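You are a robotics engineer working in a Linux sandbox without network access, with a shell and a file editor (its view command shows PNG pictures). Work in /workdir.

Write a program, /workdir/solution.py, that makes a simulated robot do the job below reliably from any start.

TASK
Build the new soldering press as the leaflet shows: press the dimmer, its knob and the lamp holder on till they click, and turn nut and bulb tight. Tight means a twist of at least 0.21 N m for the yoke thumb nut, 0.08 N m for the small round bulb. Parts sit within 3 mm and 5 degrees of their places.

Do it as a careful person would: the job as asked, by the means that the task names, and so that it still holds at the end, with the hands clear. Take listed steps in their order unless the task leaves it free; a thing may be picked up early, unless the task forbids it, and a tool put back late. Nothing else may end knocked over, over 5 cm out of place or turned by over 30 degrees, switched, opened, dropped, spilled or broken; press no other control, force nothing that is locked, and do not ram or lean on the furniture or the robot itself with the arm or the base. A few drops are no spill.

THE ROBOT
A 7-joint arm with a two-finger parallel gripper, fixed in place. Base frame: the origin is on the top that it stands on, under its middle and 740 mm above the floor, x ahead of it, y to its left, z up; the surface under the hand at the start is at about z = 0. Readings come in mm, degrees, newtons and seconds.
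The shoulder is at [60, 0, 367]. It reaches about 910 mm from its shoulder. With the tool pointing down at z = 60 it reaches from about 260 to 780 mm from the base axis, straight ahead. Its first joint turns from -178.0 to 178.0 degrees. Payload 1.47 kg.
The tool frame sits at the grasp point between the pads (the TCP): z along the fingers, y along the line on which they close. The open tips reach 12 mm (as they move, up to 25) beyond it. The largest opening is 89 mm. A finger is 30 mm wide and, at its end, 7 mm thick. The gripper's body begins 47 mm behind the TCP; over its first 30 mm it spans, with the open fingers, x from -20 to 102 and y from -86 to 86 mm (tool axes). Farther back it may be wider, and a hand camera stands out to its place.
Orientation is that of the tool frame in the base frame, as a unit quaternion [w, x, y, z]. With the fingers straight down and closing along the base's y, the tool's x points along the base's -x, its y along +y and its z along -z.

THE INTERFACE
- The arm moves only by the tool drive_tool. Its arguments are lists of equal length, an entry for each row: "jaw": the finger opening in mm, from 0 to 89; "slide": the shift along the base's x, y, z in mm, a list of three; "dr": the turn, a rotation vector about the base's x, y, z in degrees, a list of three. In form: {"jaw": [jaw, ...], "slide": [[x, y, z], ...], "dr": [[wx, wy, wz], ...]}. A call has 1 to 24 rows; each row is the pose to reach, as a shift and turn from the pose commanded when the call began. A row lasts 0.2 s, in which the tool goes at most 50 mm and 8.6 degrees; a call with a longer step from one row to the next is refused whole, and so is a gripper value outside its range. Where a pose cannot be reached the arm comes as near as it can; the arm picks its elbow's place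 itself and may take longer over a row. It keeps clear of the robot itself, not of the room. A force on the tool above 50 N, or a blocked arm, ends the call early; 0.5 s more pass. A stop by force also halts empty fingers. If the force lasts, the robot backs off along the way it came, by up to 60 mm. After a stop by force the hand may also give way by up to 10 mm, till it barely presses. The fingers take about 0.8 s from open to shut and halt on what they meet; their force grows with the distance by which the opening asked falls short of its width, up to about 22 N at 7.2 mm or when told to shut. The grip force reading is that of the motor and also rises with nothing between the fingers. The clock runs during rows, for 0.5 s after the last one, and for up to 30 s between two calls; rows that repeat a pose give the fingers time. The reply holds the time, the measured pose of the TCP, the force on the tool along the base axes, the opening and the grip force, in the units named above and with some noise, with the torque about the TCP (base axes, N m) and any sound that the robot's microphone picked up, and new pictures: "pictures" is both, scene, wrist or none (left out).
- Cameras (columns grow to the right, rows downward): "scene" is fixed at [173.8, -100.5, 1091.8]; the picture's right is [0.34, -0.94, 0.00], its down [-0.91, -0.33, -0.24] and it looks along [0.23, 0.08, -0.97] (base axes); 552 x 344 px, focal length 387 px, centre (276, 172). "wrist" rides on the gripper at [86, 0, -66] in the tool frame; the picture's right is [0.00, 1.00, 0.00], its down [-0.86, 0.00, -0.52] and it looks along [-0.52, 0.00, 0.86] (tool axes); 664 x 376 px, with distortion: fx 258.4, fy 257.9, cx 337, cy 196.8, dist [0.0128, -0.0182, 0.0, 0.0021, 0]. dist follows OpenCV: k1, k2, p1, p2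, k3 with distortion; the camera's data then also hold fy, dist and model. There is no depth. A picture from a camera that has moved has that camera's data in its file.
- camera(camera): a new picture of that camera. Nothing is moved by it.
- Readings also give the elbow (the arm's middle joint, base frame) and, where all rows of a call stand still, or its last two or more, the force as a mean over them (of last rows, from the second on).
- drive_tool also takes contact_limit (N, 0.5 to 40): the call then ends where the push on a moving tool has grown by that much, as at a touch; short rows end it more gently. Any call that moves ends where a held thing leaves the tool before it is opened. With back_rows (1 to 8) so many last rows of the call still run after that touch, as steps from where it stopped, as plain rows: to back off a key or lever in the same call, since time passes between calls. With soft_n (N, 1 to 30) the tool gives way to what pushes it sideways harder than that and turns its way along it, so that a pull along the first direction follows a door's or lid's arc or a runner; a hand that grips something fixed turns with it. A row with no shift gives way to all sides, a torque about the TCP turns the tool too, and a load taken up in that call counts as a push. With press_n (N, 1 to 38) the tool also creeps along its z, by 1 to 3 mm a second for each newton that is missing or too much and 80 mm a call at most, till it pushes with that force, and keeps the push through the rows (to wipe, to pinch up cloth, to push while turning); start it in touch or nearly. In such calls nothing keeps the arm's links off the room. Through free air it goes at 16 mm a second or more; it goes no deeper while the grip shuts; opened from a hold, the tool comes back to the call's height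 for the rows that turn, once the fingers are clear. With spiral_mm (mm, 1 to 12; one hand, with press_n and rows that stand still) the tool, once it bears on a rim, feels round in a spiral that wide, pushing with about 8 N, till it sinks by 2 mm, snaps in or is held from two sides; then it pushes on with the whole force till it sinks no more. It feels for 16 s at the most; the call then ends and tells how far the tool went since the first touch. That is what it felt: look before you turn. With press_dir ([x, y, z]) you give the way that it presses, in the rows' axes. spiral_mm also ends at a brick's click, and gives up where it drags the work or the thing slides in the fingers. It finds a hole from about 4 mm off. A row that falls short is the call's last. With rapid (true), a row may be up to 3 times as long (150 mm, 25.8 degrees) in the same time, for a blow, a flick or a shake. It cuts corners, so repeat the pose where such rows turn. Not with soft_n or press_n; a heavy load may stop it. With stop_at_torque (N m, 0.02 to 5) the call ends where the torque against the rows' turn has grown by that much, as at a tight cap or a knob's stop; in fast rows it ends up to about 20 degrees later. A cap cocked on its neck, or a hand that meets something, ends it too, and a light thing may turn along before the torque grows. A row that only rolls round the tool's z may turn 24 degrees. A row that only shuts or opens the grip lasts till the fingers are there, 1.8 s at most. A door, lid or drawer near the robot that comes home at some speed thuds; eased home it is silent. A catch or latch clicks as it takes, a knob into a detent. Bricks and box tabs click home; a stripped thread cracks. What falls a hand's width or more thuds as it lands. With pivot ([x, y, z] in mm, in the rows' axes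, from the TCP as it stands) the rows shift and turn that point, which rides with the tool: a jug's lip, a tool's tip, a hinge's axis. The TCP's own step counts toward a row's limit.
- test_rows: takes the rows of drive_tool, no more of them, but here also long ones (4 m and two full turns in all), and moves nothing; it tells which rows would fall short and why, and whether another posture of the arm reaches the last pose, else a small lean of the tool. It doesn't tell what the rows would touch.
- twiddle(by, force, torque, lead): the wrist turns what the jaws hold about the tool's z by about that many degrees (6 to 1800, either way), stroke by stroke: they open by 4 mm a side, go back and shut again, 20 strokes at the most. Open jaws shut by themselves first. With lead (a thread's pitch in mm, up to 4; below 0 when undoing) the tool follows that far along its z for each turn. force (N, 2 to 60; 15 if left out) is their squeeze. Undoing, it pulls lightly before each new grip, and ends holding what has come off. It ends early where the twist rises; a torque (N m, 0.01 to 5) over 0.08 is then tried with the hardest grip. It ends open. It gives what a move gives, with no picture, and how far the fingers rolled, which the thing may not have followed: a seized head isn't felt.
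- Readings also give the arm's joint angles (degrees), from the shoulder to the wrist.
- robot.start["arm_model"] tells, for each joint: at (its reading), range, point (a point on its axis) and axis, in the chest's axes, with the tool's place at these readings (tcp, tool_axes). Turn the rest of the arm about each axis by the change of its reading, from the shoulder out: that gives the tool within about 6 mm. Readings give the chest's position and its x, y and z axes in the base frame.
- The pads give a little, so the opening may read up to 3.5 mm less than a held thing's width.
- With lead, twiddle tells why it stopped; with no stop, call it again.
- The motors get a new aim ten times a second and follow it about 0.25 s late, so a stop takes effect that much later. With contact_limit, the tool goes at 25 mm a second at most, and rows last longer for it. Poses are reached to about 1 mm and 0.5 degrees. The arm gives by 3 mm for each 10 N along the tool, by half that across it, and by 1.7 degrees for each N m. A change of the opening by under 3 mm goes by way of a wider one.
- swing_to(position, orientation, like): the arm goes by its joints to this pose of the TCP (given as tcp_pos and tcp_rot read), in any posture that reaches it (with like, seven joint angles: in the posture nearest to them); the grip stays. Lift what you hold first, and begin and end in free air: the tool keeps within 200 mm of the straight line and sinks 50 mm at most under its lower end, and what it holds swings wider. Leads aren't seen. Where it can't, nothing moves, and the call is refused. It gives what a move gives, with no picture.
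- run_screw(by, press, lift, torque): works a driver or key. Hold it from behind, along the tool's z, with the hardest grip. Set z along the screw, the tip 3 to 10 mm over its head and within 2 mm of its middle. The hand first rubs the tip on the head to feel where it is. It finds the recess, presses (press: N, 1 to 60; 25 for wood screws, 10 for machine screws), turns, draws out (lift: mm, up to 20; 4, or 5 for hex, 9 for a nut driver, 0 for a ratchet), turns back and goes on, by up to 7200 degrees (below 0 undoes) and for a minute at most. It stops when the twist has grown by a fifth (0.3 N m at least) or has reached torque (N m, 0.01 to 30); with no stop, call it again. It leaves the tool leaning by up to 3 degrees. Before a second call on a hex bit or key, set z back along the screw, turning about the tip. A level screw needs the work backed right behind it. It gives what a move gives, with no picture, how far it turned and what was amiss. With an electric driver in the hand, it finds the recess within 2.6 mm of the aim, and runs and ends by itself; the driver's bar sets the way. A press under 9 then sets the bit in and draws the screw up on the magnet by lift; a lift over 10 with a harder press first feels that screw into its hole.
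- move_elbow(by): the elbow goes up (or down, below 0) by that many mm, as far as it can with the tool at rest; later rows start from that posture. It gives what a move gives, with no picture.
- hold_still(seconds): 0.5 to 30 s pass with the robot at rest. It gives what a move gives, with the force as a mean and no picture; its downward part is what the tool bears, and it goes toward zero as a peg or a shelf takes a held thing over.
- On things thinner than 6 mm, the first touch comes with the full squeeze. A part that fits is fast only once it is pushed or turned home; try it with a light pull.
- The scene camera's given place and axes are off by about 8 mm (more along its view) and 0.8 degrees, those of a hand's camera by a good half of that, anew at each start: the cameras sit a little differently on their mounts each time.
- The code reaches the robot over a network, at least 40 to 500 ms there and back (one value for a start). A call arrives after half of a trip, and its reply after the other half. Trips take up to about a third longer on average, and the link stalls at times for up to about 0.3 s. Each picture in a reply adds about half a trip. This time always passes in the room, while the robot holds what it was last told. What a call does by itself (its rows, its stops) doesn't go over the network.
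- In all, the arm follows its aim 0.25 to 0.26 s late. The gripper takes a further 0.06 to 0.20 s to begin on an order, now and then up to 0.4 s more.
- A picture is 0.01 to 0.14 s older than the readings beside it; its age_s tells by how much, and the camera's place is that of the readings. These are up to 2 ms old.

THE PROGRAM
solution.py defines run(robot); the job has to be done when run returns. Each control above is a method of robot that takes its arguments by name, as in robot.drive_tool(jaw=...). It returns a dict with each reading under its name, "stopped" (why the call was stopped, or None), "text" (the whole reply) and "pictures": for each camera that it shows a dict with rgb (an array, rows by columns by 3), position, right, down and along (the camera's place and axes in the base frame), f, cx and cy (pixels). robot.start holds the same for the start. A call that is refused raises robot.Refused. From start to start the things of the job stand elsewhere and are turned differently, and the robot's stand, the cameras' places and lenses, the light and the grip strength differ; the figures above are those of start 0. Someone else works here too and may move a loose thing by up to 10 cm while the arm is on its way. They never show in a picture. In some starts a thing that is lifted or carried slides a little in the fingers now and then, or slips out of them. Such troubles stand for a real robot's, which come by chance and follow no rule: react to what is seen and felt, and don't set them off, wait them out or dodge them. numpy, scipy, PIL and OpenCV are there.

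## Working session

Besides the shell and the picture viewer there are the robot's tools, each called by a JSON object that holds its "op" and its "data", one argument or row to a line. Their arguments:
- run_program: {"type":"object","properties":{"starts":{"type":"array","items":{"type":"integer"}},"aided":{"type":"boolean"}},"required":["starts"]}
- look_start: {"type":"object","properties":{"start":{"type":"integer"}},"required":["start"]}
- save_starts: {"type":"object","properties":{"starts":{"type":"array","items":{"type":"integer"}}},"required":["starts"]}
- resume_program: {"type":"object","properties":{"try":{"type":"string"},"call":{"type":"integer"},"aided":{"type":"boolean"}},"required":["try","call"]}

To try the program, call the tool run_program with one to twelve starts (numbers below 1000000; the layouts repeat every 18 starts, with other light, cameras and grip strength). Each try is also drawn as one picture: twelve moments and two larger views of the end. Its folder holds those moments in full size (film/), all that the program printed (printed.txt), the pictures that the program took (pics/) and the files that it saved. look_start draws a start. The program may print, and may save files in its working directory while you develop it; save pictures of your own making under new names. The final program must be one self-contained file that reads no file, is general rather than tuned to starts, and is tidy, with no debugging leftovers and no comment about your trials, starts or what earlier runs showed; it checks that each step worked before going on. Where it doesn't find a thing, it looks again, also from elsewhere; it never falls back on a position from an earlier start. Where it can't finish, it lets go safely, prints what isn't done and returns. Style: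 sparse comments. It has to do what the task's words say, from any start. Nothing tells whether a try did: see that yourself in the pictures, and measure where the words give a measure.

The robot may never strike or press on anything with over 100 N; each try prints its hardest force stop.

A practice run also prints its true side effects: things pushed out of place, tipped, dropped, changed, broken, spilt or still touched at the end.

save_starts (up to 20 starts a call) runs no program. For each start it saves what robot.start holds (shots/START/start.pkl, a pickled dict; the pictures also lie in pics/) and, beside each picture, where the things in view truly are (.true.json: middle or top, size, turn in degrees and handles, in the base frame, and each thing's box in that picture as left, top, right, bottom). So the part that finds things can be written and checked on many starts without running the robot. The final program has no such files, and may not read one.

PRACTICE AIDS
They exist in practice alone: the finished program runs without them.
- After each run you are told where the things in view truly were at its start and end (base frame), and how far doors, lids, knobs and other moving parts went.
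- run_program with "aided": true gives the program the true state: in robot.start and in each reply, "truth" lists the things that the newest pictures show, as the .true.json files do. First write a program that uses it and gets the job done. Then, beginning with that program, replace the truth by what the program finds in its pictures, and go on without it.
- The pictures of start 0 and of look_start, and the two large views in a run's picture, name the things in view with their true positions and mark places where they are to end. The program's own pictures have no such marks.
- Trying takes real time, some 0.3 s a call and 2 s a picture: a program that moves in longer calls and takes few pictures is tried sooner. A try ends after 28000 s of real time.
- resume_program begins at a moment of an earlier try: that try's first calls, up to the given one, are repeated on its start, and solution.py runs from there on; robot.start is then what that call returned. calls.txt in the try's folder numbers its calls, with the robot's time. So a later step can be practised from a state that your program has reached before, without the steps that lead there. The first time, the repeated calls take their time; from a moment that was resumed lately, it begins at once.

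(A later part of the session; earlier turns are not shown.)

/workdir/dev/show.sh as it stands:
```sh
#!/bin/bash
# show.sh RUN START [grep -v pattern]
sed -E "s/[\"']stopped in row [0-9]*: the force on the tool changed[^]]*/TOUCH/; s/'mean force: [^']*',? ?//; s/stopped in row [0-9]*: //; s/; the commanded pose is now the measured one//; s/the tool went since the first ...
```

```bash
cd /workdir; bash dev/show.sh 21 3 "held\|refit\|in hand" 150 | sed -n '/^410/,$p' | head -90 | grep -v "jaw 45.9\|jaw 44.6"; echo; bash dev/show.sh 21 10 "held\|refit" 170 | sed -n '/===== holder/,$p' | head -60
```

```text
410/577s    jaw 43.3 44.7 2.4 side -0.67 [1.5 0.3 0.5]
411/580s HEARD pop in swing_to
413/582s turned twist -0.020 2.3 side -0.11 [0.1 -0.1 0.3] [1.1 -0.4 0.8]
415/585s press again holder slant 40
420/591s before holder score 0.76 support 0.51 n 106 (3.4 1.4) (3.4 1.4)
424/598s closed 35.8 36 27.7 [0.0 0.2 0.0]
425/600s press 3 [-0.8 0.5 3.0] snaps 4 pops 2
426/602s HEARD snap in drive_tool
426/602s press 5 [-2.3 0.9 4.4] snaps 5 pops 2
444/623s   settled [-0.1 -0.3 -0.7] axis [0.0 2.1 62.3] stroke 100
445/625s    jaw 37.3 44.1 16.9 side -1.58 [0.8 1.4 0.3]
446/628s HEARD pop in swing_to
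448/630s turned twist 0.015 17.0 side 0.13 [-0.2 -0.2 0.3] [-0.2 -1.5 -0.4]
450/634s press again holder slant 40
455/641s before holder score 0.74 support 0.49 n 106 (1.2 1.0) (1.2 1.0)
459/648s HEARD snap in drive_tool
459/648s closed 35.7 36 27.8 [-1.6 -0.1 0.7]
460/650s press 3 [-2.7 0.1 3.0] snaps 6 pops 3
467/661s HEARD pop in drive_tool
bulb: the fingers met something at the bulb
468/663s ===== bulb
475/672s close bulb 2 score 1.08 support 0.66 n 172 (8.0 1.3) [1.0 44.6]
475/672s plan bulb slant 0 hold 4.0 take 0.0 ahead 0.0  [0.0 0.0 61.8]
481/683s before bulb score 0.67 support 0.62 n 86 (0.9 0.7) (0.7 1.1)
485/690s closed 44.7 44.6 27.6 [-0.2 -0.1 0.0]
492/700s   at [0.2 0.4 12.5] F [0.3 -0.3 -1.2] 
500/711s seated? bulb score 0.12 support 0.11 n 172 [0.5 0.3 17.6] tilt 1.3
505/718s seated? bulb score 0.11 support 0.10 n 171 [-1.4 0.4 19.3] tilt 2.3
510/728s seated? bulb score 0.09 support 0.09 n 157 [0.2 0.2 4.0] tilt 0.6
bulb: the bulb is not in its seat
510/728s ===== bulb
517/735s close bulb 2 score 0.14 support 0.05 n 172 (4.0 1.9) [1.0 54.6]
526/745s found bulb 0.87
535/758s close bulb 2 score 0.95 support 0.56 n 164 (5.6 6.8) [1.0 23.7]
535/758s plan bulb slant 10 hold 4.0 take 0.9 ahead 0.1  [0.0 1.8 61.7]
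540/768s before bulb score 0.59 support 0.41 n 87 (0.5 0.1) (0.4 0.4)
bulb: the fingers met something at the bulb
543/774s ===== bulb
551/788s close bulb 2 score 1.09 support 0.65 n 156 (2.8 4.8) [1.0 23.6]
551/788s plan bulb slant 20 hold 4.0 take 1.1 ahead 0.3  [0.0 3.6 61.2]
557/804s before bulb score 0.80 support 0.50 n 78 (0.4 0.5) (0.7 0.9)
bulb: the fingers met something at the bulb
560/810s ===== bulb
568/824s close bulb 2 score 1.09 support 0.65 n 156 (1.0 1.6) [1.0 23.8]
568/824s plan bulb slant 20 hold 4.0 take 1.2 ahead 0.3  [0.0 3.6 61.2]
574/840s before bulb score 0.84 support 0.49 n 79 (0.8 0.3) (0.5 0.3)
bulb: the fingers met something at the bulb
577/846s ===== bulb
585/860s close bulb 2 score 1.10 support 0.66 n 152 (2.5 5.3) [1.0 24.3]
585/860s plan bulb slant 20 hold 4.0 take 1.5 ahead 0.3  [0.0 3.6 61.2]
591/875s before bulb score 0.74 support 0.47 n 79 (0.6 0.7) (0.4 0.3)
bulb: the fingers met something at the bulb
Not done: bulb, left rod, right rod, left spacer, right spacer, left spring, right spring, carriage, yoke, nut, guard, iron

215/336s ===== holder
234/365s found holder 0.82
242/390s close holder 2 score 0.90 support 0.55 n 239 (1.0 1.6) [-0.0 19.2]
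242/390s plan holder slant 90 hold 0.8 take 1.6 ahead 18.4 stage [0.0 11.6 26.5]
248/404s before holder score 0.61 support 0.53 n 143 (0.9 0.6) (0.2 0.3)
251/409s closed 35.0 36 27.4 [-0.1 0.1 0.1]
257/420s in hand holder n 119 0.50 [0.0 -0.2 -0.2] 0.2 0.50 [0.1 -0.2 -0.2] 0.2 0.50 [0.0 -0.1 -0.1] 0.4 
269/437s close holder 2 score 1.09 support 0.72 n 280 (1.3 0.2) [-0.0 18.3]
269/437s plan holder slant 40 hold 1.8 take 2.2 ahead 1.5  [0.0 15.2 44.6]
275/445s before holder score 1.01 support 0.66 n 151 (1.3 0.2) (0.2 0.2)
278/451s closed 35.7 36 27.6 [-0.0 0.0 0.2]
holder: the holder slipped out of the fingers
294/475s seated? nest score 0.89 support 0.49 n 542 [-0.1 0.1 0.8] tilt 0.3
294/475s seated? knob score 1.16 support 0.72 n 185 [0.8 -0.3 1.0] tilt 0.9
294/475s ===== holder
302/485s found holder 1.02
308/493s close holder 2 score 0.92 support 0.63 n 296 (0.9 2.1) [-1.0 42.8]
308/493s plan holder slant 140 hold 1.8 take 1.7 ahead 20.6 stage [0.0 -15.2 8.4]
314/504s before holder score 1.00 support 0.75 n 131 (0.9 0.5) (0.3 0.0)
317/508s closed 35.3 36 28.1 [0.0 0.1 0.3]
324/520s in hand holder n 84 0.54 [0.2 -0.1 0.0] 0.0 0.56 [0.6 -0.2 -0.5] 0.0 0.56 [0.5 -0.2 -0.3] 0.9 
336/538s close holder 2 score 0.85 support 0.58 n 263 (3.4 1.3) [0.0 18.2]
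336/538s plan holder slant 40 hold 1.8 take 2.6 ahead 1.5  [0.0 15.2 44.6]
340/545s before holder score 1.01 support 0.65 n 153 (1.5 0.7) (0.9 0.3)
343/550s closed 35.5 36 28.1 [-0.1 0.1 0.2]
holder: swing_to was refused: it found no way there; nothing moved
347/551s ===== holder
353/559s close holder 2 score 0.85 support 0.55 n 89 (0.7 1.6) [-0.0 115.9]
353/559s plan holder slant 30 hold 1.6 take 2.6 ahead 0.9  [0.0 11.8 46.9]
354/561s HEARD thud in drive_tool
355/563s STOP the force on the tool passed its limit at 50 N (the readings are from after the stop); the
holder: stopped on the way: the force on the tool passed its limit at 50 N (the readings are from after the stop)
359/569s in hand holder n 87 0.05 [0.1 -0.0 0.2] -0.0 0.14 [3.2 0.0 3.9] -0.1 0.15 [3.1 0.0 3.8] -0.9 
373/588s seated? nest score 0.91 support 0.49 n 515 [-0.1 -0.0 1.0] tilt 0.6
373/588s seated? knob score 1.14 support 0.70 n 187 [0.8 -0.4 0.9] tilt 0.4
373/588s ===== holder
379/595s close holder 2 score -0.05 support 0.03 n 284 (1.3 1.3) [1.0 -5.5]
388/607s found holder 0.48
406/632s found holder 0.68
412/646s close holder 2 score 0.44 support 0.18 n 240 (9.5 20.9) [0.2 14.6]
430/669s found holder 1.02
436/682s close holder 2 score 0.99 support 0.64 n 244 (1.0 2.0) [-0.0 18.9]
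436/682s plan holder slant 50 hold 1.3 take 1.6 ahead 3.0  [0.0 -15.8 39.7]
442/690s before holder score 1.00 support 0.75 n 143 (1.5 0.4) (0.2 0.1)
445/695s closed 35.8 36 27.8 [-0.1 0.3 0.1]
holder: swing_to was refused: it found no way there; nothing moved
450/699s ===== holder
456/706s close holder 2 score 0.92 support 0.81 n 95 (2.4 3.3) [0.8 111.3]
456/706s plan holder slant 10 hold 1.1 take 0.6 ahead 0.3  [0.0 -3.6 46.8]
457/708s HEARD thud in drive_tool
460/712s before holder score 0.10 support 0.08 n 147 (2.3 0.3) (0.3 0.5)
holder: the holder is no longer there
463/717s in hand holder n 97 0.03 [-0.0 0.0 0.0] -0.0 0.03 [-0.2 0.0 0.2] -0.0 0.02 [-0.2 0.0 0.2] -0.1 
467/724s ===== holder
472/729s close holder 2 score -0.04 support 0.06 n 284 (5.9 3.0) [1.0 -5.3]
481/740s found holder 1.00
487/750s close holder 2 score 0.99 support 0.68 n 269 (0.7 0.1) [-0.0 18.3]
487/750s plan holder slant 50 hold 1.3 take 1.8 ahead 3.0  [0.0 -15.8 39.7]
492/757s before holder score 0.88 support 0.63 n 143 (1.8 0.3) (0.1 0.6)
496/763s closed 35.3 36 27.8 [0.2 0.0 0.1]
```

```bash
cd /workdir && wc -l src/*.py && ls runs | tail -20 && ls dev
```

```text
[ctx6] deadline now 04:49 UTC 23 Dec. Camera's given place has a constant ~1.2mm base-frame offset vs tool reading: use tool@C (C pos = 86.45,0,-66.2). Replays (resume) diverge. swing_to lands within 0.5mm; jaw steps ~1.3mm
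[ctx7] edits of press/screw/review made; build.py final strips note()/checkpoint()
   92 src/10_geometry.py
  202 src/20_shapes.py
  193 src/30_parts.py
  148 src/40_kinematics.py
  211 src/45_fitting.py
   72 src/47_search.py
  192 src/50_arm.py
  287 src/55_watch.py
  164 src/60_grasp.py
  103 src/65_handle.py
  212 src/68_mount.py
  125 src/70_job.py
 2001 total
012_start7
013_start7
014_start7
015_start7
016_start7
017_start7
018_start7
019_start0
019_start10
019_start12
019_start14
019_start3
019_start7
020_start7
021_start0
021_start10
021_start12
021_start14
021_start3
021_start7
allscenes.py
arm0.py
base0.py
build.py
cal12.pkl
cal12b.pkl
cam.py
colours.pkl
crops.py
exp1.py
exp2.py
exp3.py
fk0.py
gripview.py
k.py
leaf.py
lib.py
m1.py
m2.py
m3.py
m4.py
m5.py
measure.py
mont.py
show.sh
sub.py
survey0.py
t1.py
t10.py
t11.py
t12.py
t13.py
t14.py
t15.py
t16.py
t2.py
t3.py
t4.py
t5.py
t6.py
t7.py
t8.py
t9.py
wrap.py
```

```bash
cd /workdir && cat src/10_geometry.py src/20_shapes.py src/30_parts.py
```

```text
"""Builds the soldering press. Lengths are in mm, angles in degrees, poses are 4 x 4 matrices."""
from collections import namedtuple
from contextlib import suppress
from functools import cached_property
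from itertools import groupby, product

import cv2
import numpy as np
from scipy.spatial.transform import Rotation

X, Y, Z = np.eye(3)


def unit(v):
    v = np.asarray(v, float)
    return v / np.maximum(np.linalg.norm(v, axis=-1, keepdims=True), 1e-9)


def shift(*v):
    T = np.eye(4)
    T[:3, 3] = np.ravel(v)
    return T


def turn(axis, angle=1.0):
    T = np.eye(4)
    T[:3, :3] = cv2.Rodrigues(np.radians(np.asarray(axis, float) * angle))[0]
    return T


def frame(x, y, z, origin=(0, 0, 0)):
    T = shift(origin)
    T[:3, :3] = np.array([x, y, z]).T
    return T


def inv(T):
    out = np.eye(4)
    out[:3, :3] = T[:3, :3].T
    out[:3, 3] = -T[:3, :3].T @ T[:3, 3]
    return out


def apply(T, points):
    return np.asarray(points, float) @ T[:3, :3].T + T[:3, 3]


def rotvec(T):
    return Rotation.from_matrix(T[..., :3, :3]).as_rotvec(degrees=True)


def about(point, T):
    return shift(point) @ T @ shift(-np.asarray(point, float))


def gap(A, B):
    """Distance and angle between two poses."""
    return np.linalg.norm(A[:3, 3] - B[:3, 3]), np.linalg.norm(rotvec(A @ inv(B)))


def blend(A, B, share):
    T = turn(rotvec(B @ inv(A)), share) @ A
    T[:3, 3] = A[:3, 3] + share * (B[:3, 3] - A[:3, 3])
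    return T


def line(A, B, step=20.0, angle=5.0):
    d, a = gap(A, B)
    n = max(1, int(np.ceil(max(d / step, a / angle))))
    return [blend(A, B, (i + 1) / n) for i in range(n)]


def angle_between(a, b):
    return np.degrees(np.arccos(np.clip(unit(a) @ unit(b), -1, 1)))


def swing_onto(a, b):
    """The least turn that takes direction a to direction b."""
    axis = np.cross(a, b)
    if np.linalg.norm(axis) < 1e-9:
        axis = np.cross(a, X if abs(a[0]) < 0.9 else Y)
    return turn(unit(axis), angle_between(a, b))


def heading(T):
    return np.degrees(np.arctan2(T[1, 0], T[0, 0]))


def compass(angle):
    return np.array([np.cos(np.radians(angle)), np.sin(np.radians(angle)), 0.0])


# ---------------------------------------------------------------- shapes

CORNERS = np.array([(x, y, z) for x in (-1, 1) for y in (-1, 1) for z in (-1, 1)])


def block(x, y, z):
    low, high = np.array([x, y, z], float).T
    return shift((low + high) / 2), (high - low) / 2, False


def post(r, z, x=0.0, y=0.0):
    return shift(x, y, sum(z) / 2), np.array([r, r, (z[1] - z[0]) / 2]), True


def moved(T, blocks, grow=0.0):
    return [(T @ B, half + grow, is_round) for B, half, is_round in blocks]


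class Shape:
    """Edges and outlines to look for in pictures, and the blocks that make up the body."""

    def __init__(self, pitch=2.5, cover=1.0):
        self.pitch = pitch
        self.cover = cover  # the share of its outline that an open coil fills
        self.creases = np.zeros((0, 12))  # point, direction, normals of the two faces
        self.flanks = np.zeros((0, 6))  # axis x, y, height, radius, normal's radial and axial part
        self.domes = []
        self.blocks = []
        self.holes = []
        self.coats = {}

    def steps(self, length, least=1):
        n = max(least, int(length / self.pitch + 0.37))
        return (np.arange(n)[:, None] + 0.5) / n

    def crease(self, *columns):
        self.creases = np.vstack([self.creases, np.hstack(np.broadcast_arrays(*columns))])

    def edge(self, a, b, one, other):
        a, b = np.array(a, float), np.array(b, float)
        self.crease(a + self.steps(np.linalg.norm(b - a)) * (b - a), unit(b - a), one, other)

    def ring(self, r, z, x=0.0, y=0.0, one=(0, 1), other=(0, 1)):
        a = 2 * np.pi * self.steps(2 * np.pi * r, 12)
        out = np.cos(a) * X + np.sin(a) * Y
        self.crease(r * out + (x, y, z), np.cross(Z, out), one[0] * out + one[1] * Z, other[0] * out + other[1] * Z)
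        return self

    def bore(self, r, z, x=0.0, y=0.0, ends=(0, 1)):
        self.holes.append(post(r, z, x, y))
        for end in ends:
            self.ring(r, z[end], x, y, (0, 2 * end - 1), (0, 2 * end - 1))
        return self

    def paint(self, colour):
        """Gives this colour to the blocks that have none yet."""
        for i in range(len(self.blocks)):
            self.coats.setdefault(i, colour)
        return self

    @cached_property
    def bounds(self):
        points = np.vstack([self.creases[:, :3]] + [apply(T, CORNERS * half) for T, half, _ in self.blocks])
        return np.array([points.min(0), points.max(0)])

    @property
    def middle(self):
        return self.bounds.mean(0)

    @cached_property
    def balls(self):
        """Spheres that roughly fill the body."""
        found = []
        for T, half, is_round in self.blocks:
            r = half[0] if is_round and half[2] > half[0] else min(half.min(), 8)
            axes = [np.linspace(r - h, h - r, int(np.ceil(2 * (h - r) / max(r, 6))) + 1) for h in half]
            p = np.stack(np.meshgrid(*axes), -1).reshape(-1, 3)
            if is_round:
                p[:, :2] *= np.minimum(1, (half[0] - r) / (np.hypot(p[:, :1], p[:, 1:2]) + 1e-9))
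            found.append(np.column_stack([apply(T, p), np.full(len(p), r)]))
        return np.vstack(found)

    @cached_property
    def spots(self):
        """Points on the painted faces: place, normal, colour."""
        rng, found = np.random.default_rng(0), [np.zeros((0, 9))]
        for i, colour in self.coats.items():
            T, half, is_round = self.blocks[i]
            areas = np.array([half[1] * half[2], half[0] * half[2], half[0] * half[1]])
            n = int(8 * areas.sum() / self.pitch ** 2 / 3) + 1
            normal = np.eye(3)[rng.choice(3, n, p=areas / areas.sum())] * rng.choice((-1, 1), (n, 1))
            p = np.where(normal, normal * half, rng.uniform(-1, 1, (n, 3)) * np.maximum(half - 1.5, 0))
            if is_round:
                out, side = unit(rng.normal(size=(n, 3)) * (1, 1, 0)), normal[:, 2:] == 0
                p = out * np.where(side, half[0], (half[0] - 1.5) * np.sqrt(rng.random((n, 1)))) + p * Z
                normal = np.where(side, out, normal)
            p = apply(T, p)
            others = self.blocks[:i] + self.blocks[i + 1:] + self.holes
            free = clearance(np.column_stack([p + normal, np.zeros(n)])[:, None], others) > 0.9
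            found.append(np.hstack([p, normal @ T[:3, :3].T, np.tile(colour, (n, 1))])[free])
        return np.vstack(found)

    def prism(self, corners, z, foot=True):
        corners = np.column_stack([corners, np.zeros(len(corners))])
        sides = unit(np.cross(np.roll(corners, -1, 0) - corners, Z))
        for i, a in enumerate(corners):
            b = corners[(i + 1) % len(corners)]
            self.edge(a + z[1] * Z, b + z[1] * Z, sides[i], Z)
            if foot:
                self.edge(a + z[0] * Z, b + z[0] * Z, sides[i], -Z)
                self.edge(a + z[0] * Z, a + z[1] * Z, sides[i], sides[i - 1])
        return self

    def box(self, x, y, z, foot=True):
        self.blocks.append(block(x, y, z))
        return self.prism([(x[0], y[0]), (x[1], y[0]), (x[1], y[1]), (x[0], y[1])], z, foot)

    def tee(self, half_bar, half_depth, half_stem, stem_end, height):
        a, b, c = half_bar, half_depth, half_stem
        side = np.sign(stem_end)
        corners = side * np.array([(-a, -b), (a, -b), (a, b), (c, b), (c, abs(stem_end)), (-c, abs(stem_end)),
                                   (-c, b), (-a, b)])
        self.blocks += [block((-a, a), (-b, b), (0, height)), block((-c, c), sorted((0, stem_end)), (0, height))]
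        return self.prism(corners, (0, height))

    def lathe(self, profile, x=0.0, y=0.0, rims=None):
        """A round body from (radius, height) pairs, bottom to top. Its sharp bends, or those named, are edges."""
        p = np.array([(0, profile[0][1])] + list(profile) + [(0, profile[-1][1])], float)
        along = np.diff(p, axis=0)
        normal = unit(along[:, ::-1] * (1, -1))
        for i in range(len(along)):
            if (i and normal[i] @ normal[i - 1] < 0.8) if rims is None else i in rims:
                self.ring(p[i, 0], p[i, 1], x, y, normal[i - 1], normal[i])
            if along[i, 1] > 0:
                spots = p[i] + self.steps(np.linalg.norm(along[i])) * along[i]
                self.flanks = np.vstack([self.flanks] + [(x, y, z, r, *normal[i]) for r, z in spots])
                self.blocks.append(post(min(p[i:i + 2, 0]), p[i:i + 2, 1], x, y))
        return self

    def dome(self, r, z, lowest):
        self.domes.append((r, z, lowest))
        self.blocks += [post(0.8 * r, (z - 0.6 * r, z + 0.6 * r)), post(0.98 * r, (z - 0.2 * r, z + 0.2 * r))]
        return self

    def add(self, other, T):
        creases = np.hstack([apply(T, other.creases[:, :3])] +
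                            [other.creases[:, k:k + 3] @ T[:3, :3].T for k in (3, 6, 9)])
        self.creases = np.vstack([self.creases, creases])
        self.flanks = np.vstack([self.flanks, np.hstack([apply(T, other.flanks[:, :3]), other.flanks[:, 3:]])])
        self.blocks += moved(T, other.blocks)
        return self

    def contour(self, eye):
        """Points on the edges, the directions across them, and which face the eye."""
        c = self.creases
        sight = unit(eye - c[:, :3])
        facing = np.column_stack([(c[:, 6:9] * sight).sum(1), (c[:, 9:] * sight).sum(1)])
        points, across = [c[:, :3]], [unit(np.cross(c[:, 3:6], sight))]
        shown = [(facing.max(1) > 0.08) & (np.abs((c[:, 3:6] * sight).sum(1)) < 0.95)]
        f = self.flanks
        d = eye - f[:, :3]
        cos = (f[:, 3] - f[:, 5] * d[:, 2] / f[:, 4]) / np.maximum(np.hypot(d[:, 0], d[:, 1]), 1e-6)
        for side in (-1, 1):
            a = (np.arctan2(d[:, 1], d[:, 0]) + side * np.arccos(np.clip(cos, -1, 1)))[:, None]
            out = np.cos(a) * X + np.sin(a) * Y
            points.append(f[:, :3] + f[:, 3:4] * out)
            across.append(f[:, 4:5] * out + f[:, 5:] * Z)
            shown.append((np.abs(cos) < 0.95) & (np.abs(unit(d)[:, 2]) < 0.975))
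        for r, z, lowest in self.domes:
            d = eye - z * Z
            lean = r / np.linalg.norm(d)
            a = 2 * np.pi * self.steps(2 * np.pi * r)
            out = apply(swing_onto(Z, d), np.sqrt(1 - lean ** 2) * (np.cos(a) * X + np.sin(a) * Y) + lean * Z)
            points.append(z * Z + r * out)
            across.append(out)
            shown.append(points[-1][:, 2] > lowest)
        return np.vstack(points), np.vstack(across), np.concatenate(shown)


def hidden(points, eye, blocks):
    """Which points have a block between them and the eye."""
    if not blocks or not len(points):
        return np.zeros(len(points), bool)
    T, half, is_round = (np.array(column) for column in zip(*blocks))
    middle = points.mean(0)
    sight = unit(eye - middle)
    offset = T[:, :3, 3] - middle
    off_line = np.linalg.norm(offset - np.maximum(offset @ sight, 0)[:, None] * sight, axis=1)
    near = off_line < np.linalg.norm(half, axis=1) + np.linalg.norm(points - middle, axis=1).max()
    T, half, is_round = T[near], half[near][:, None], is_round[near]
    p = (points - T[:, None, :3, 3]) @ T[:, :3, :3]
    d = (eye - T[:, None, :3, 3]) @ T[:, :3, :3] - p + 1e-7
    a, b = (-half - p) / d, (half - p) / d
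    enter, leave = np.minimum(a, b).max(2), np.maximum(a, b).min(2)
    p, d, r = p[is_round, :, :2], d[is_round, :, :2], half[is_round, :, 0]
    dd, pd = (d * d).sum(2), (p * d).sum(2)
    root = np.sqrt(np.maximum(pd * pd - dd * ((p * p).sum(2) - r * r), 0))
    enter[is_round] = np.maximum(enter[is_round], (-pd - root) / dd)
    leave[is_round] = np.minimum(leave[is_round], (-pd + root) / dd)
    return (np.maximum(enter, 0) + 1e-4 < np.minimum(leave, 1)).any(0)


# ---------------------------------------------------------------- the kit

YELLOW, STEEL, ALLOY, BRASS = (210, 170, 90), (100, 98, 95), (190, 188, 180), (165, 132, 50)
BRICK, RED, ORANGE, BROWN = (159, 84, 59), (188, 58, 50), (225, 143, 40), (85, 58, 48)
CREAM, WHITE, GREEN, PINE = (225, 214, 193), (226, 219, 206), (85, 154, 97), (215, 165, 107)
BLUED = (50, 54, 68)
PLATE = 20.4


class Thing:
    """Something on the bench. Its place is kept in the frame of what carries it."""

    def __init__(self, name, shape):
        self.name, self.shape = name, shape
        self.parent = self.local = None

    @property
    def pose(self):
        return self.local if self.parent is None else self.parent.pose @ self.local

    @pose.setter
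    def pose(self, T):
        self.put(T, self.parent)

    def put(self, T, parent=None):
        self.parent, self.local = parent, T if parent is None else inv(parent.pose) @ T

    @property
    def middle(self):
        return apply(self.pose, self.shape.middle)

    @property
    def blocks(self):
        return [] if self.local is None else moved(self.pose, self.shape.blocks)


class Part(Thing):
    """turns: how many ways round it looks the same, 0 if it is round. lies: the tilts it can come to rest in.

    grips: closing axis, width, middle and half size of the faces that the pads may touch.
    """

    def __init__(self, name, shape, turns, lies, grips):
        super().__init__(name, shape)
        self.turns, self.grips = turns, grips
        self.spins = np.array([turn(Z, a) for a in range(0, 360, 360 // (turns or 24))])
        self.rests = [self.resting(axis, angle) for axis, angle in [(X, 0)] + lies]
        self.score, self.lost_at = 0.0, None

    def resting(self, axis, angle):
        T = turn(axis, angle)
        heights = list(apply(T, self.shape.creases[:, :3])[:, 2]) + [T[2, 2] * z - r for r, z, _ in self.shape.domes]
        return shift(*-apply(T, self.shape.middle)[:2], -min(heights)) @ T

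    def levelled(self, T):
        """The pose without the slight tilt of a fit; a round part that lies has its x level."""
        z = T[:3, 2]
        if z[2] > 0.995 and self.shape.bounds[1, 2] < 100:
            return about(apply(T, self.shape.middle), swing_onto(z, Z)) @ T
        if not self.turns and abs(z[2]) < 0.995:
            x = unit(np.cross(Z, z))
            return frame(x, np.cross(z, x), z, T[:3, 3])
        return T

    def yaws(self, rest, step):
        upright = abs(rest[2, 2]) > 0.999
        return [0] if upright and not self.turns else np.arange(0, 360 / (self.turns if upright else 1), step)


def base_shape():
    s = Shape(3).box((-110, 110), (-75, 75), (0, PLATE), foot=False).paint(YELLOW)
    for x in (-42, 42):
        s.lathe([(16.7, PLATE), (16.7, 23.5), (10.6, 23.5), (10.6, 56)], x, 12).bore(5.7, (20, 56), x, 12, [1])
    for x, y, a, b, top in ((0, -36, 20.5, 15.5, 27.5), (-80, -34, 15.5, 27.5, 26.3)):
        corners = np.array([(-1, -1), (1, -1), (1, 1), (-1, 1)])
        s.prism(corners * (a + 3, b + 3) + (x, y), (PLATE, top)).prism(corners[::-1] * (a, b) + (x, y), (PLATE, top))
        for k in (-1, 1):
            s.blocks += [block(sorted((x + k * a, x + k * (a + 3))), (y - b - 3, y + b + 3), (20, top)),
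                         block((x - a, x + a), sorted((y + k * b, y + k * (b + 3))), (20, top))]
    s.lathe([(18.6, PLATE), (18.6, 31.6)], 82, -36).bore(8.4, (20, 31.6), 82, -36, [1])
    return s.box((-24.7, 24.7), (43.3, 70.7), (PLATE, 200)).lathe([(3.8, 200), (3.8, 230)], 0, 57)


def stand_shape():
    return Shape(3).box((-52, 52), (-130, 130), (0, 30)).lathe([(12, 30), (12, 130)], 0, 100)


def rack_shape():
    return Shape(3).box((-27, 27), (-100, 100), (0, 28)).ring(12.3, 28, 0, -70).ring(8.3, 28).ring(13.3, 28, 0, 70)


def leaflet_shape():
    s, normal = Shape(6), unit((0, -268, 145))
    corners = np.array([(-210.5, 0, 0), (210.5, 0, 0), (210.5, 145, 268), (-210.5, 145, 268)])
    for a, b in zip(corners, np.roll(corners, -1, 0)):
        s.edge(a, b, normal, normal)
    s.blocks = (moved(turn(X, 61.6), [block((-210, 210), (2, 305), (-8, -0.5))])
                + moved(shift(0, 192, 0) @ turn(X, 105), [block((-210, 210), (0, 230), (0, 40))])
                + [block((-210, 210), (8, 192), (0, 3))])
    return s


def kit():
    anvil = Shape(2).box((-19.6, 19.6), (-14.6, 14.6), (0, 30)).paint(STEEL)
    nest = Shape(2).box((-20, -6.5), (-13, 13), (0, 12)).box((6.5, 20), (-13, 13), (0, 12))
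    nest.blocks.append(block((-20, 20), (-13, 13), (0, 9.7)))
    carriage = Shape(3).tee(58, 14, 22, -70, 34).bore(12.3, (0, 34), 0, -48).paint(PINE)
    yoke = Shape(3).tee(56, 13, 16, 60, 12).bore(4.6, (0, 12), 0, 45).paint(ALLOY)
    for k in (-1, 1):
        anvil.lathe([(2.5, 30), (2.5, 36), (1.3, 38)], 14 * k)
        nest.bore(2.8, (0, 12), 14 * k).paint(BRICK)
        nest.edge((-6.5, 13 * k, 9.7), (6.5, 13 * k, 9.7), k * Y, Z)
        nest.edge((-6.5, 13 * k, 0), (6.5, 13 * k, 0), k * Y, -Z)
        carriage.bore(6.3, (0, 34), 42 * k)
        yoke.bore(4.5, (0, 12), 42 * k)
    dimmer = Shape(2).box((-15, 15), (-27, 27), (0, 20)).paint(CREAM)
    dimmer.box((-10.7, 10.7), (14.5, 24.6), (20, 27.7)).paint(GREEN).lathe([(3, 20), (3, 32)], 0, -11)
    knob = Shape(2).lathe([(11, 0), (11, 16.6), (9.4, 18)]).bore(3.2, (0, 12), ends=[0]).paint(RED)
    holder = Shape(2).lathe([(7, 0), (7, 10.4)]).paint(BRASS)
    holder.lathe([(17.5, 10.4), (17.5, 42)]).bore(13.4, (20, 42), ends=[1]).paint(BROWN)
    bulb = Shape(2).lathe([(10, 0), (12.5, 6), (12.5, 19), (14.6, 21), (16.2, 26), (17.4, 32), (19.5, 38)], rims=[1])
    bulb.dome(22.3, 51.3, 38).paint(WHITE)
    rod = Shape(3).lathe([(6, 0), (6, 180), (4, 180), (4, 193), (2, 197)])
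    spacer = Shape(2).lathe([(10.4, 0), (10.4, 26)]).bore(6.5, (0, 26)).paint(WHITE)
    spring = Shape(2, 0.75).lathe([(8.6, 1.2), (8.6, 39.2)]).paint(BLUED)
    nut = Shape(2).lathe([(8, 0), (8, 5), (14.8, 5), (14.8, 16)]).bore(4.4, (0, 16)).paint(BRASS)
    guard = Shape(2).lathe([(11.7, 0), (11.7, 21), (20, 21), (20, 32)]).bore(8.5, (0, 32)).paint(ORANGE)
    iron = Shape(3).lathe([(8, 0), (8, 94), (13, 94), (13, 155), (10.5, 194), (6.5, 194), (6.5, 204)])

    def barrel(width, low, high):
        return [(X, width, (0, 0, (low + high) / 2), (0, 0, (high - low) / 2))]

    def brick(x, y, z):
        return [(X, x, (0, 0, z / 2), (0, y / 2, z / 2)), (Y, y, (0, 0, z / 2), (x / 2, 0, z / 2))]

    def tee(stem, bar, middle, reach, z):
        return [(X, stem, (0, middle, z / 2), (0, reach, z / 2))] + [
            (Y, bar, (x, 0, z / 2), (16, 0, z / 2)) for x in (-40, 40)]

    side, over = (X, 90), (X, 180)
    parts = [Part('anvil', anvil, 2, [side, (Y, 90), (X, 152)], brick(40, 30, 30)),
             Part('nest', nest, 2, [side, (Y, 90), over], brick(40, 26, 12)),
             Part('dimmer', dimmer, 1, [(Y, 90), (Y, -90), side, (X, -90), (Y, 146), (Y, -146)], brick(30, 54, 20)),
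             Part('knob', knob, 0, [side, over], barrel(22, 0, 16.6)),
             Part('holder', holder, 0, [side, over, (X, 45)], barrel(36, 11, 42)),
             Part('bulb', bulb, 0, [(X, 78)], barrel(44.6, 51.3, 51.3)),
             Part('carriage', carriage, 1, [(X, -90)], tee(44, 28, -42, 27, 34)),
             Part('yoke', yoke, 1, [side], tee(32, 26, 37, 23, 12)),
             Part('nut', nut, 0, [side], barrel(29.8, 5, 16)),
             Part('guard', guard, 0, [(X, 69), side, over], barrel(40, 21, 32)),
             Part('iron', iron, 0, [side], barrel(26, 100, 160))]
    for k in ('left', 'right'):
        parts += [Part(k + ' rod', rod, 0, [side], barrel(12, 90, 180)),
                  Part(k + ' spacer', spacer, 0, [side], barrel(20.8, 0, 26)),
                  Part(k + ' spring', spring, 0, [side], barrel(19, 0, 40))]
    return {part.name: part for part in parts}


STAND_PLACES = {'left rod': (-28, 25, 4), 'right rod': (28, 25, 4), 'left spring': (-28, -40, 30),
                'right spring': (28, -40, 30), 'left spacer': (-28, -100, 30), 'right spacer': (28, -100, 30),
                'iron': (0, 100, 36)}
RACK_PLACES = {'guard': (0, -70, 8), 'holder': (0, 0, 17.6), 'bulb': (0, 70, 8)}


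Thread = namedtuple('Thread', 'pitch release torque')  # release: the height at which the part is let go onto it


class Step:
    """The part's seat on what carries it, and the heights over the seat at which it can meet a rim."""

    def __init__(self, part, parent, seat, rims, click=False, slides=False, thread=None):
        self.part, self.parent, self.seat, self.rims = part, parent, shift(seat), rims
        self.click, self.slides, self.thread = click, slides, thread


STEPS = {step.part: step for step in [
    Step('anvil', 'base', (0, -36, PLATE), [7]),
    Step('nest', 'anvil', (0, 0, 30), [8]),
    Step('dimmer', 'base', (-80, -34, PLATE), [6], click=True),
    Step('knob', 'dimmer', (0, -11, 20), [12], click=True),
    Step('holder', 'base', (82, -36, 21.2), [10.4], click=True),
    Step('bulb', 'holder', (0, 0, 21), [21], thread=Thread(3.6, 12, 0.115)),
    Step('left rod', 'base', (-42, 12, PLATE), [35.6]),
    Step('right rod', 'base', (42, 12, PLATE), [35.6]),
    Step('left spacer', 'left rod', (0, 0, 35.6), [161.4, 144.4], slides=True),
    Step('right spacer', 'right rod', (0, 0, 35.6), [161.4, 144.4], slides=True),
    Step('left spring', 'left rod', (0, 0, 61.6), [135.4, 118.4], slides=True),
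    Step('right spring', 'right rod', (0, 0, 61.6), [135.4, 118.4], slides=True),
    Step('carriage', 'base', (0, 12, 122), [95.4, 78.4]),
    Step('yoke', 'base', (0, 12, 200), [30, 17.4]),
    Step('nut', 'base', (0, 57, 212), [18], thread=Thread(1.25, 6, 0.26)),
    Step('guard', 'carriage', (0, -48, 13), [21]),
    Step('iron', 'guard', (0, 0, -62), [94])]}
```

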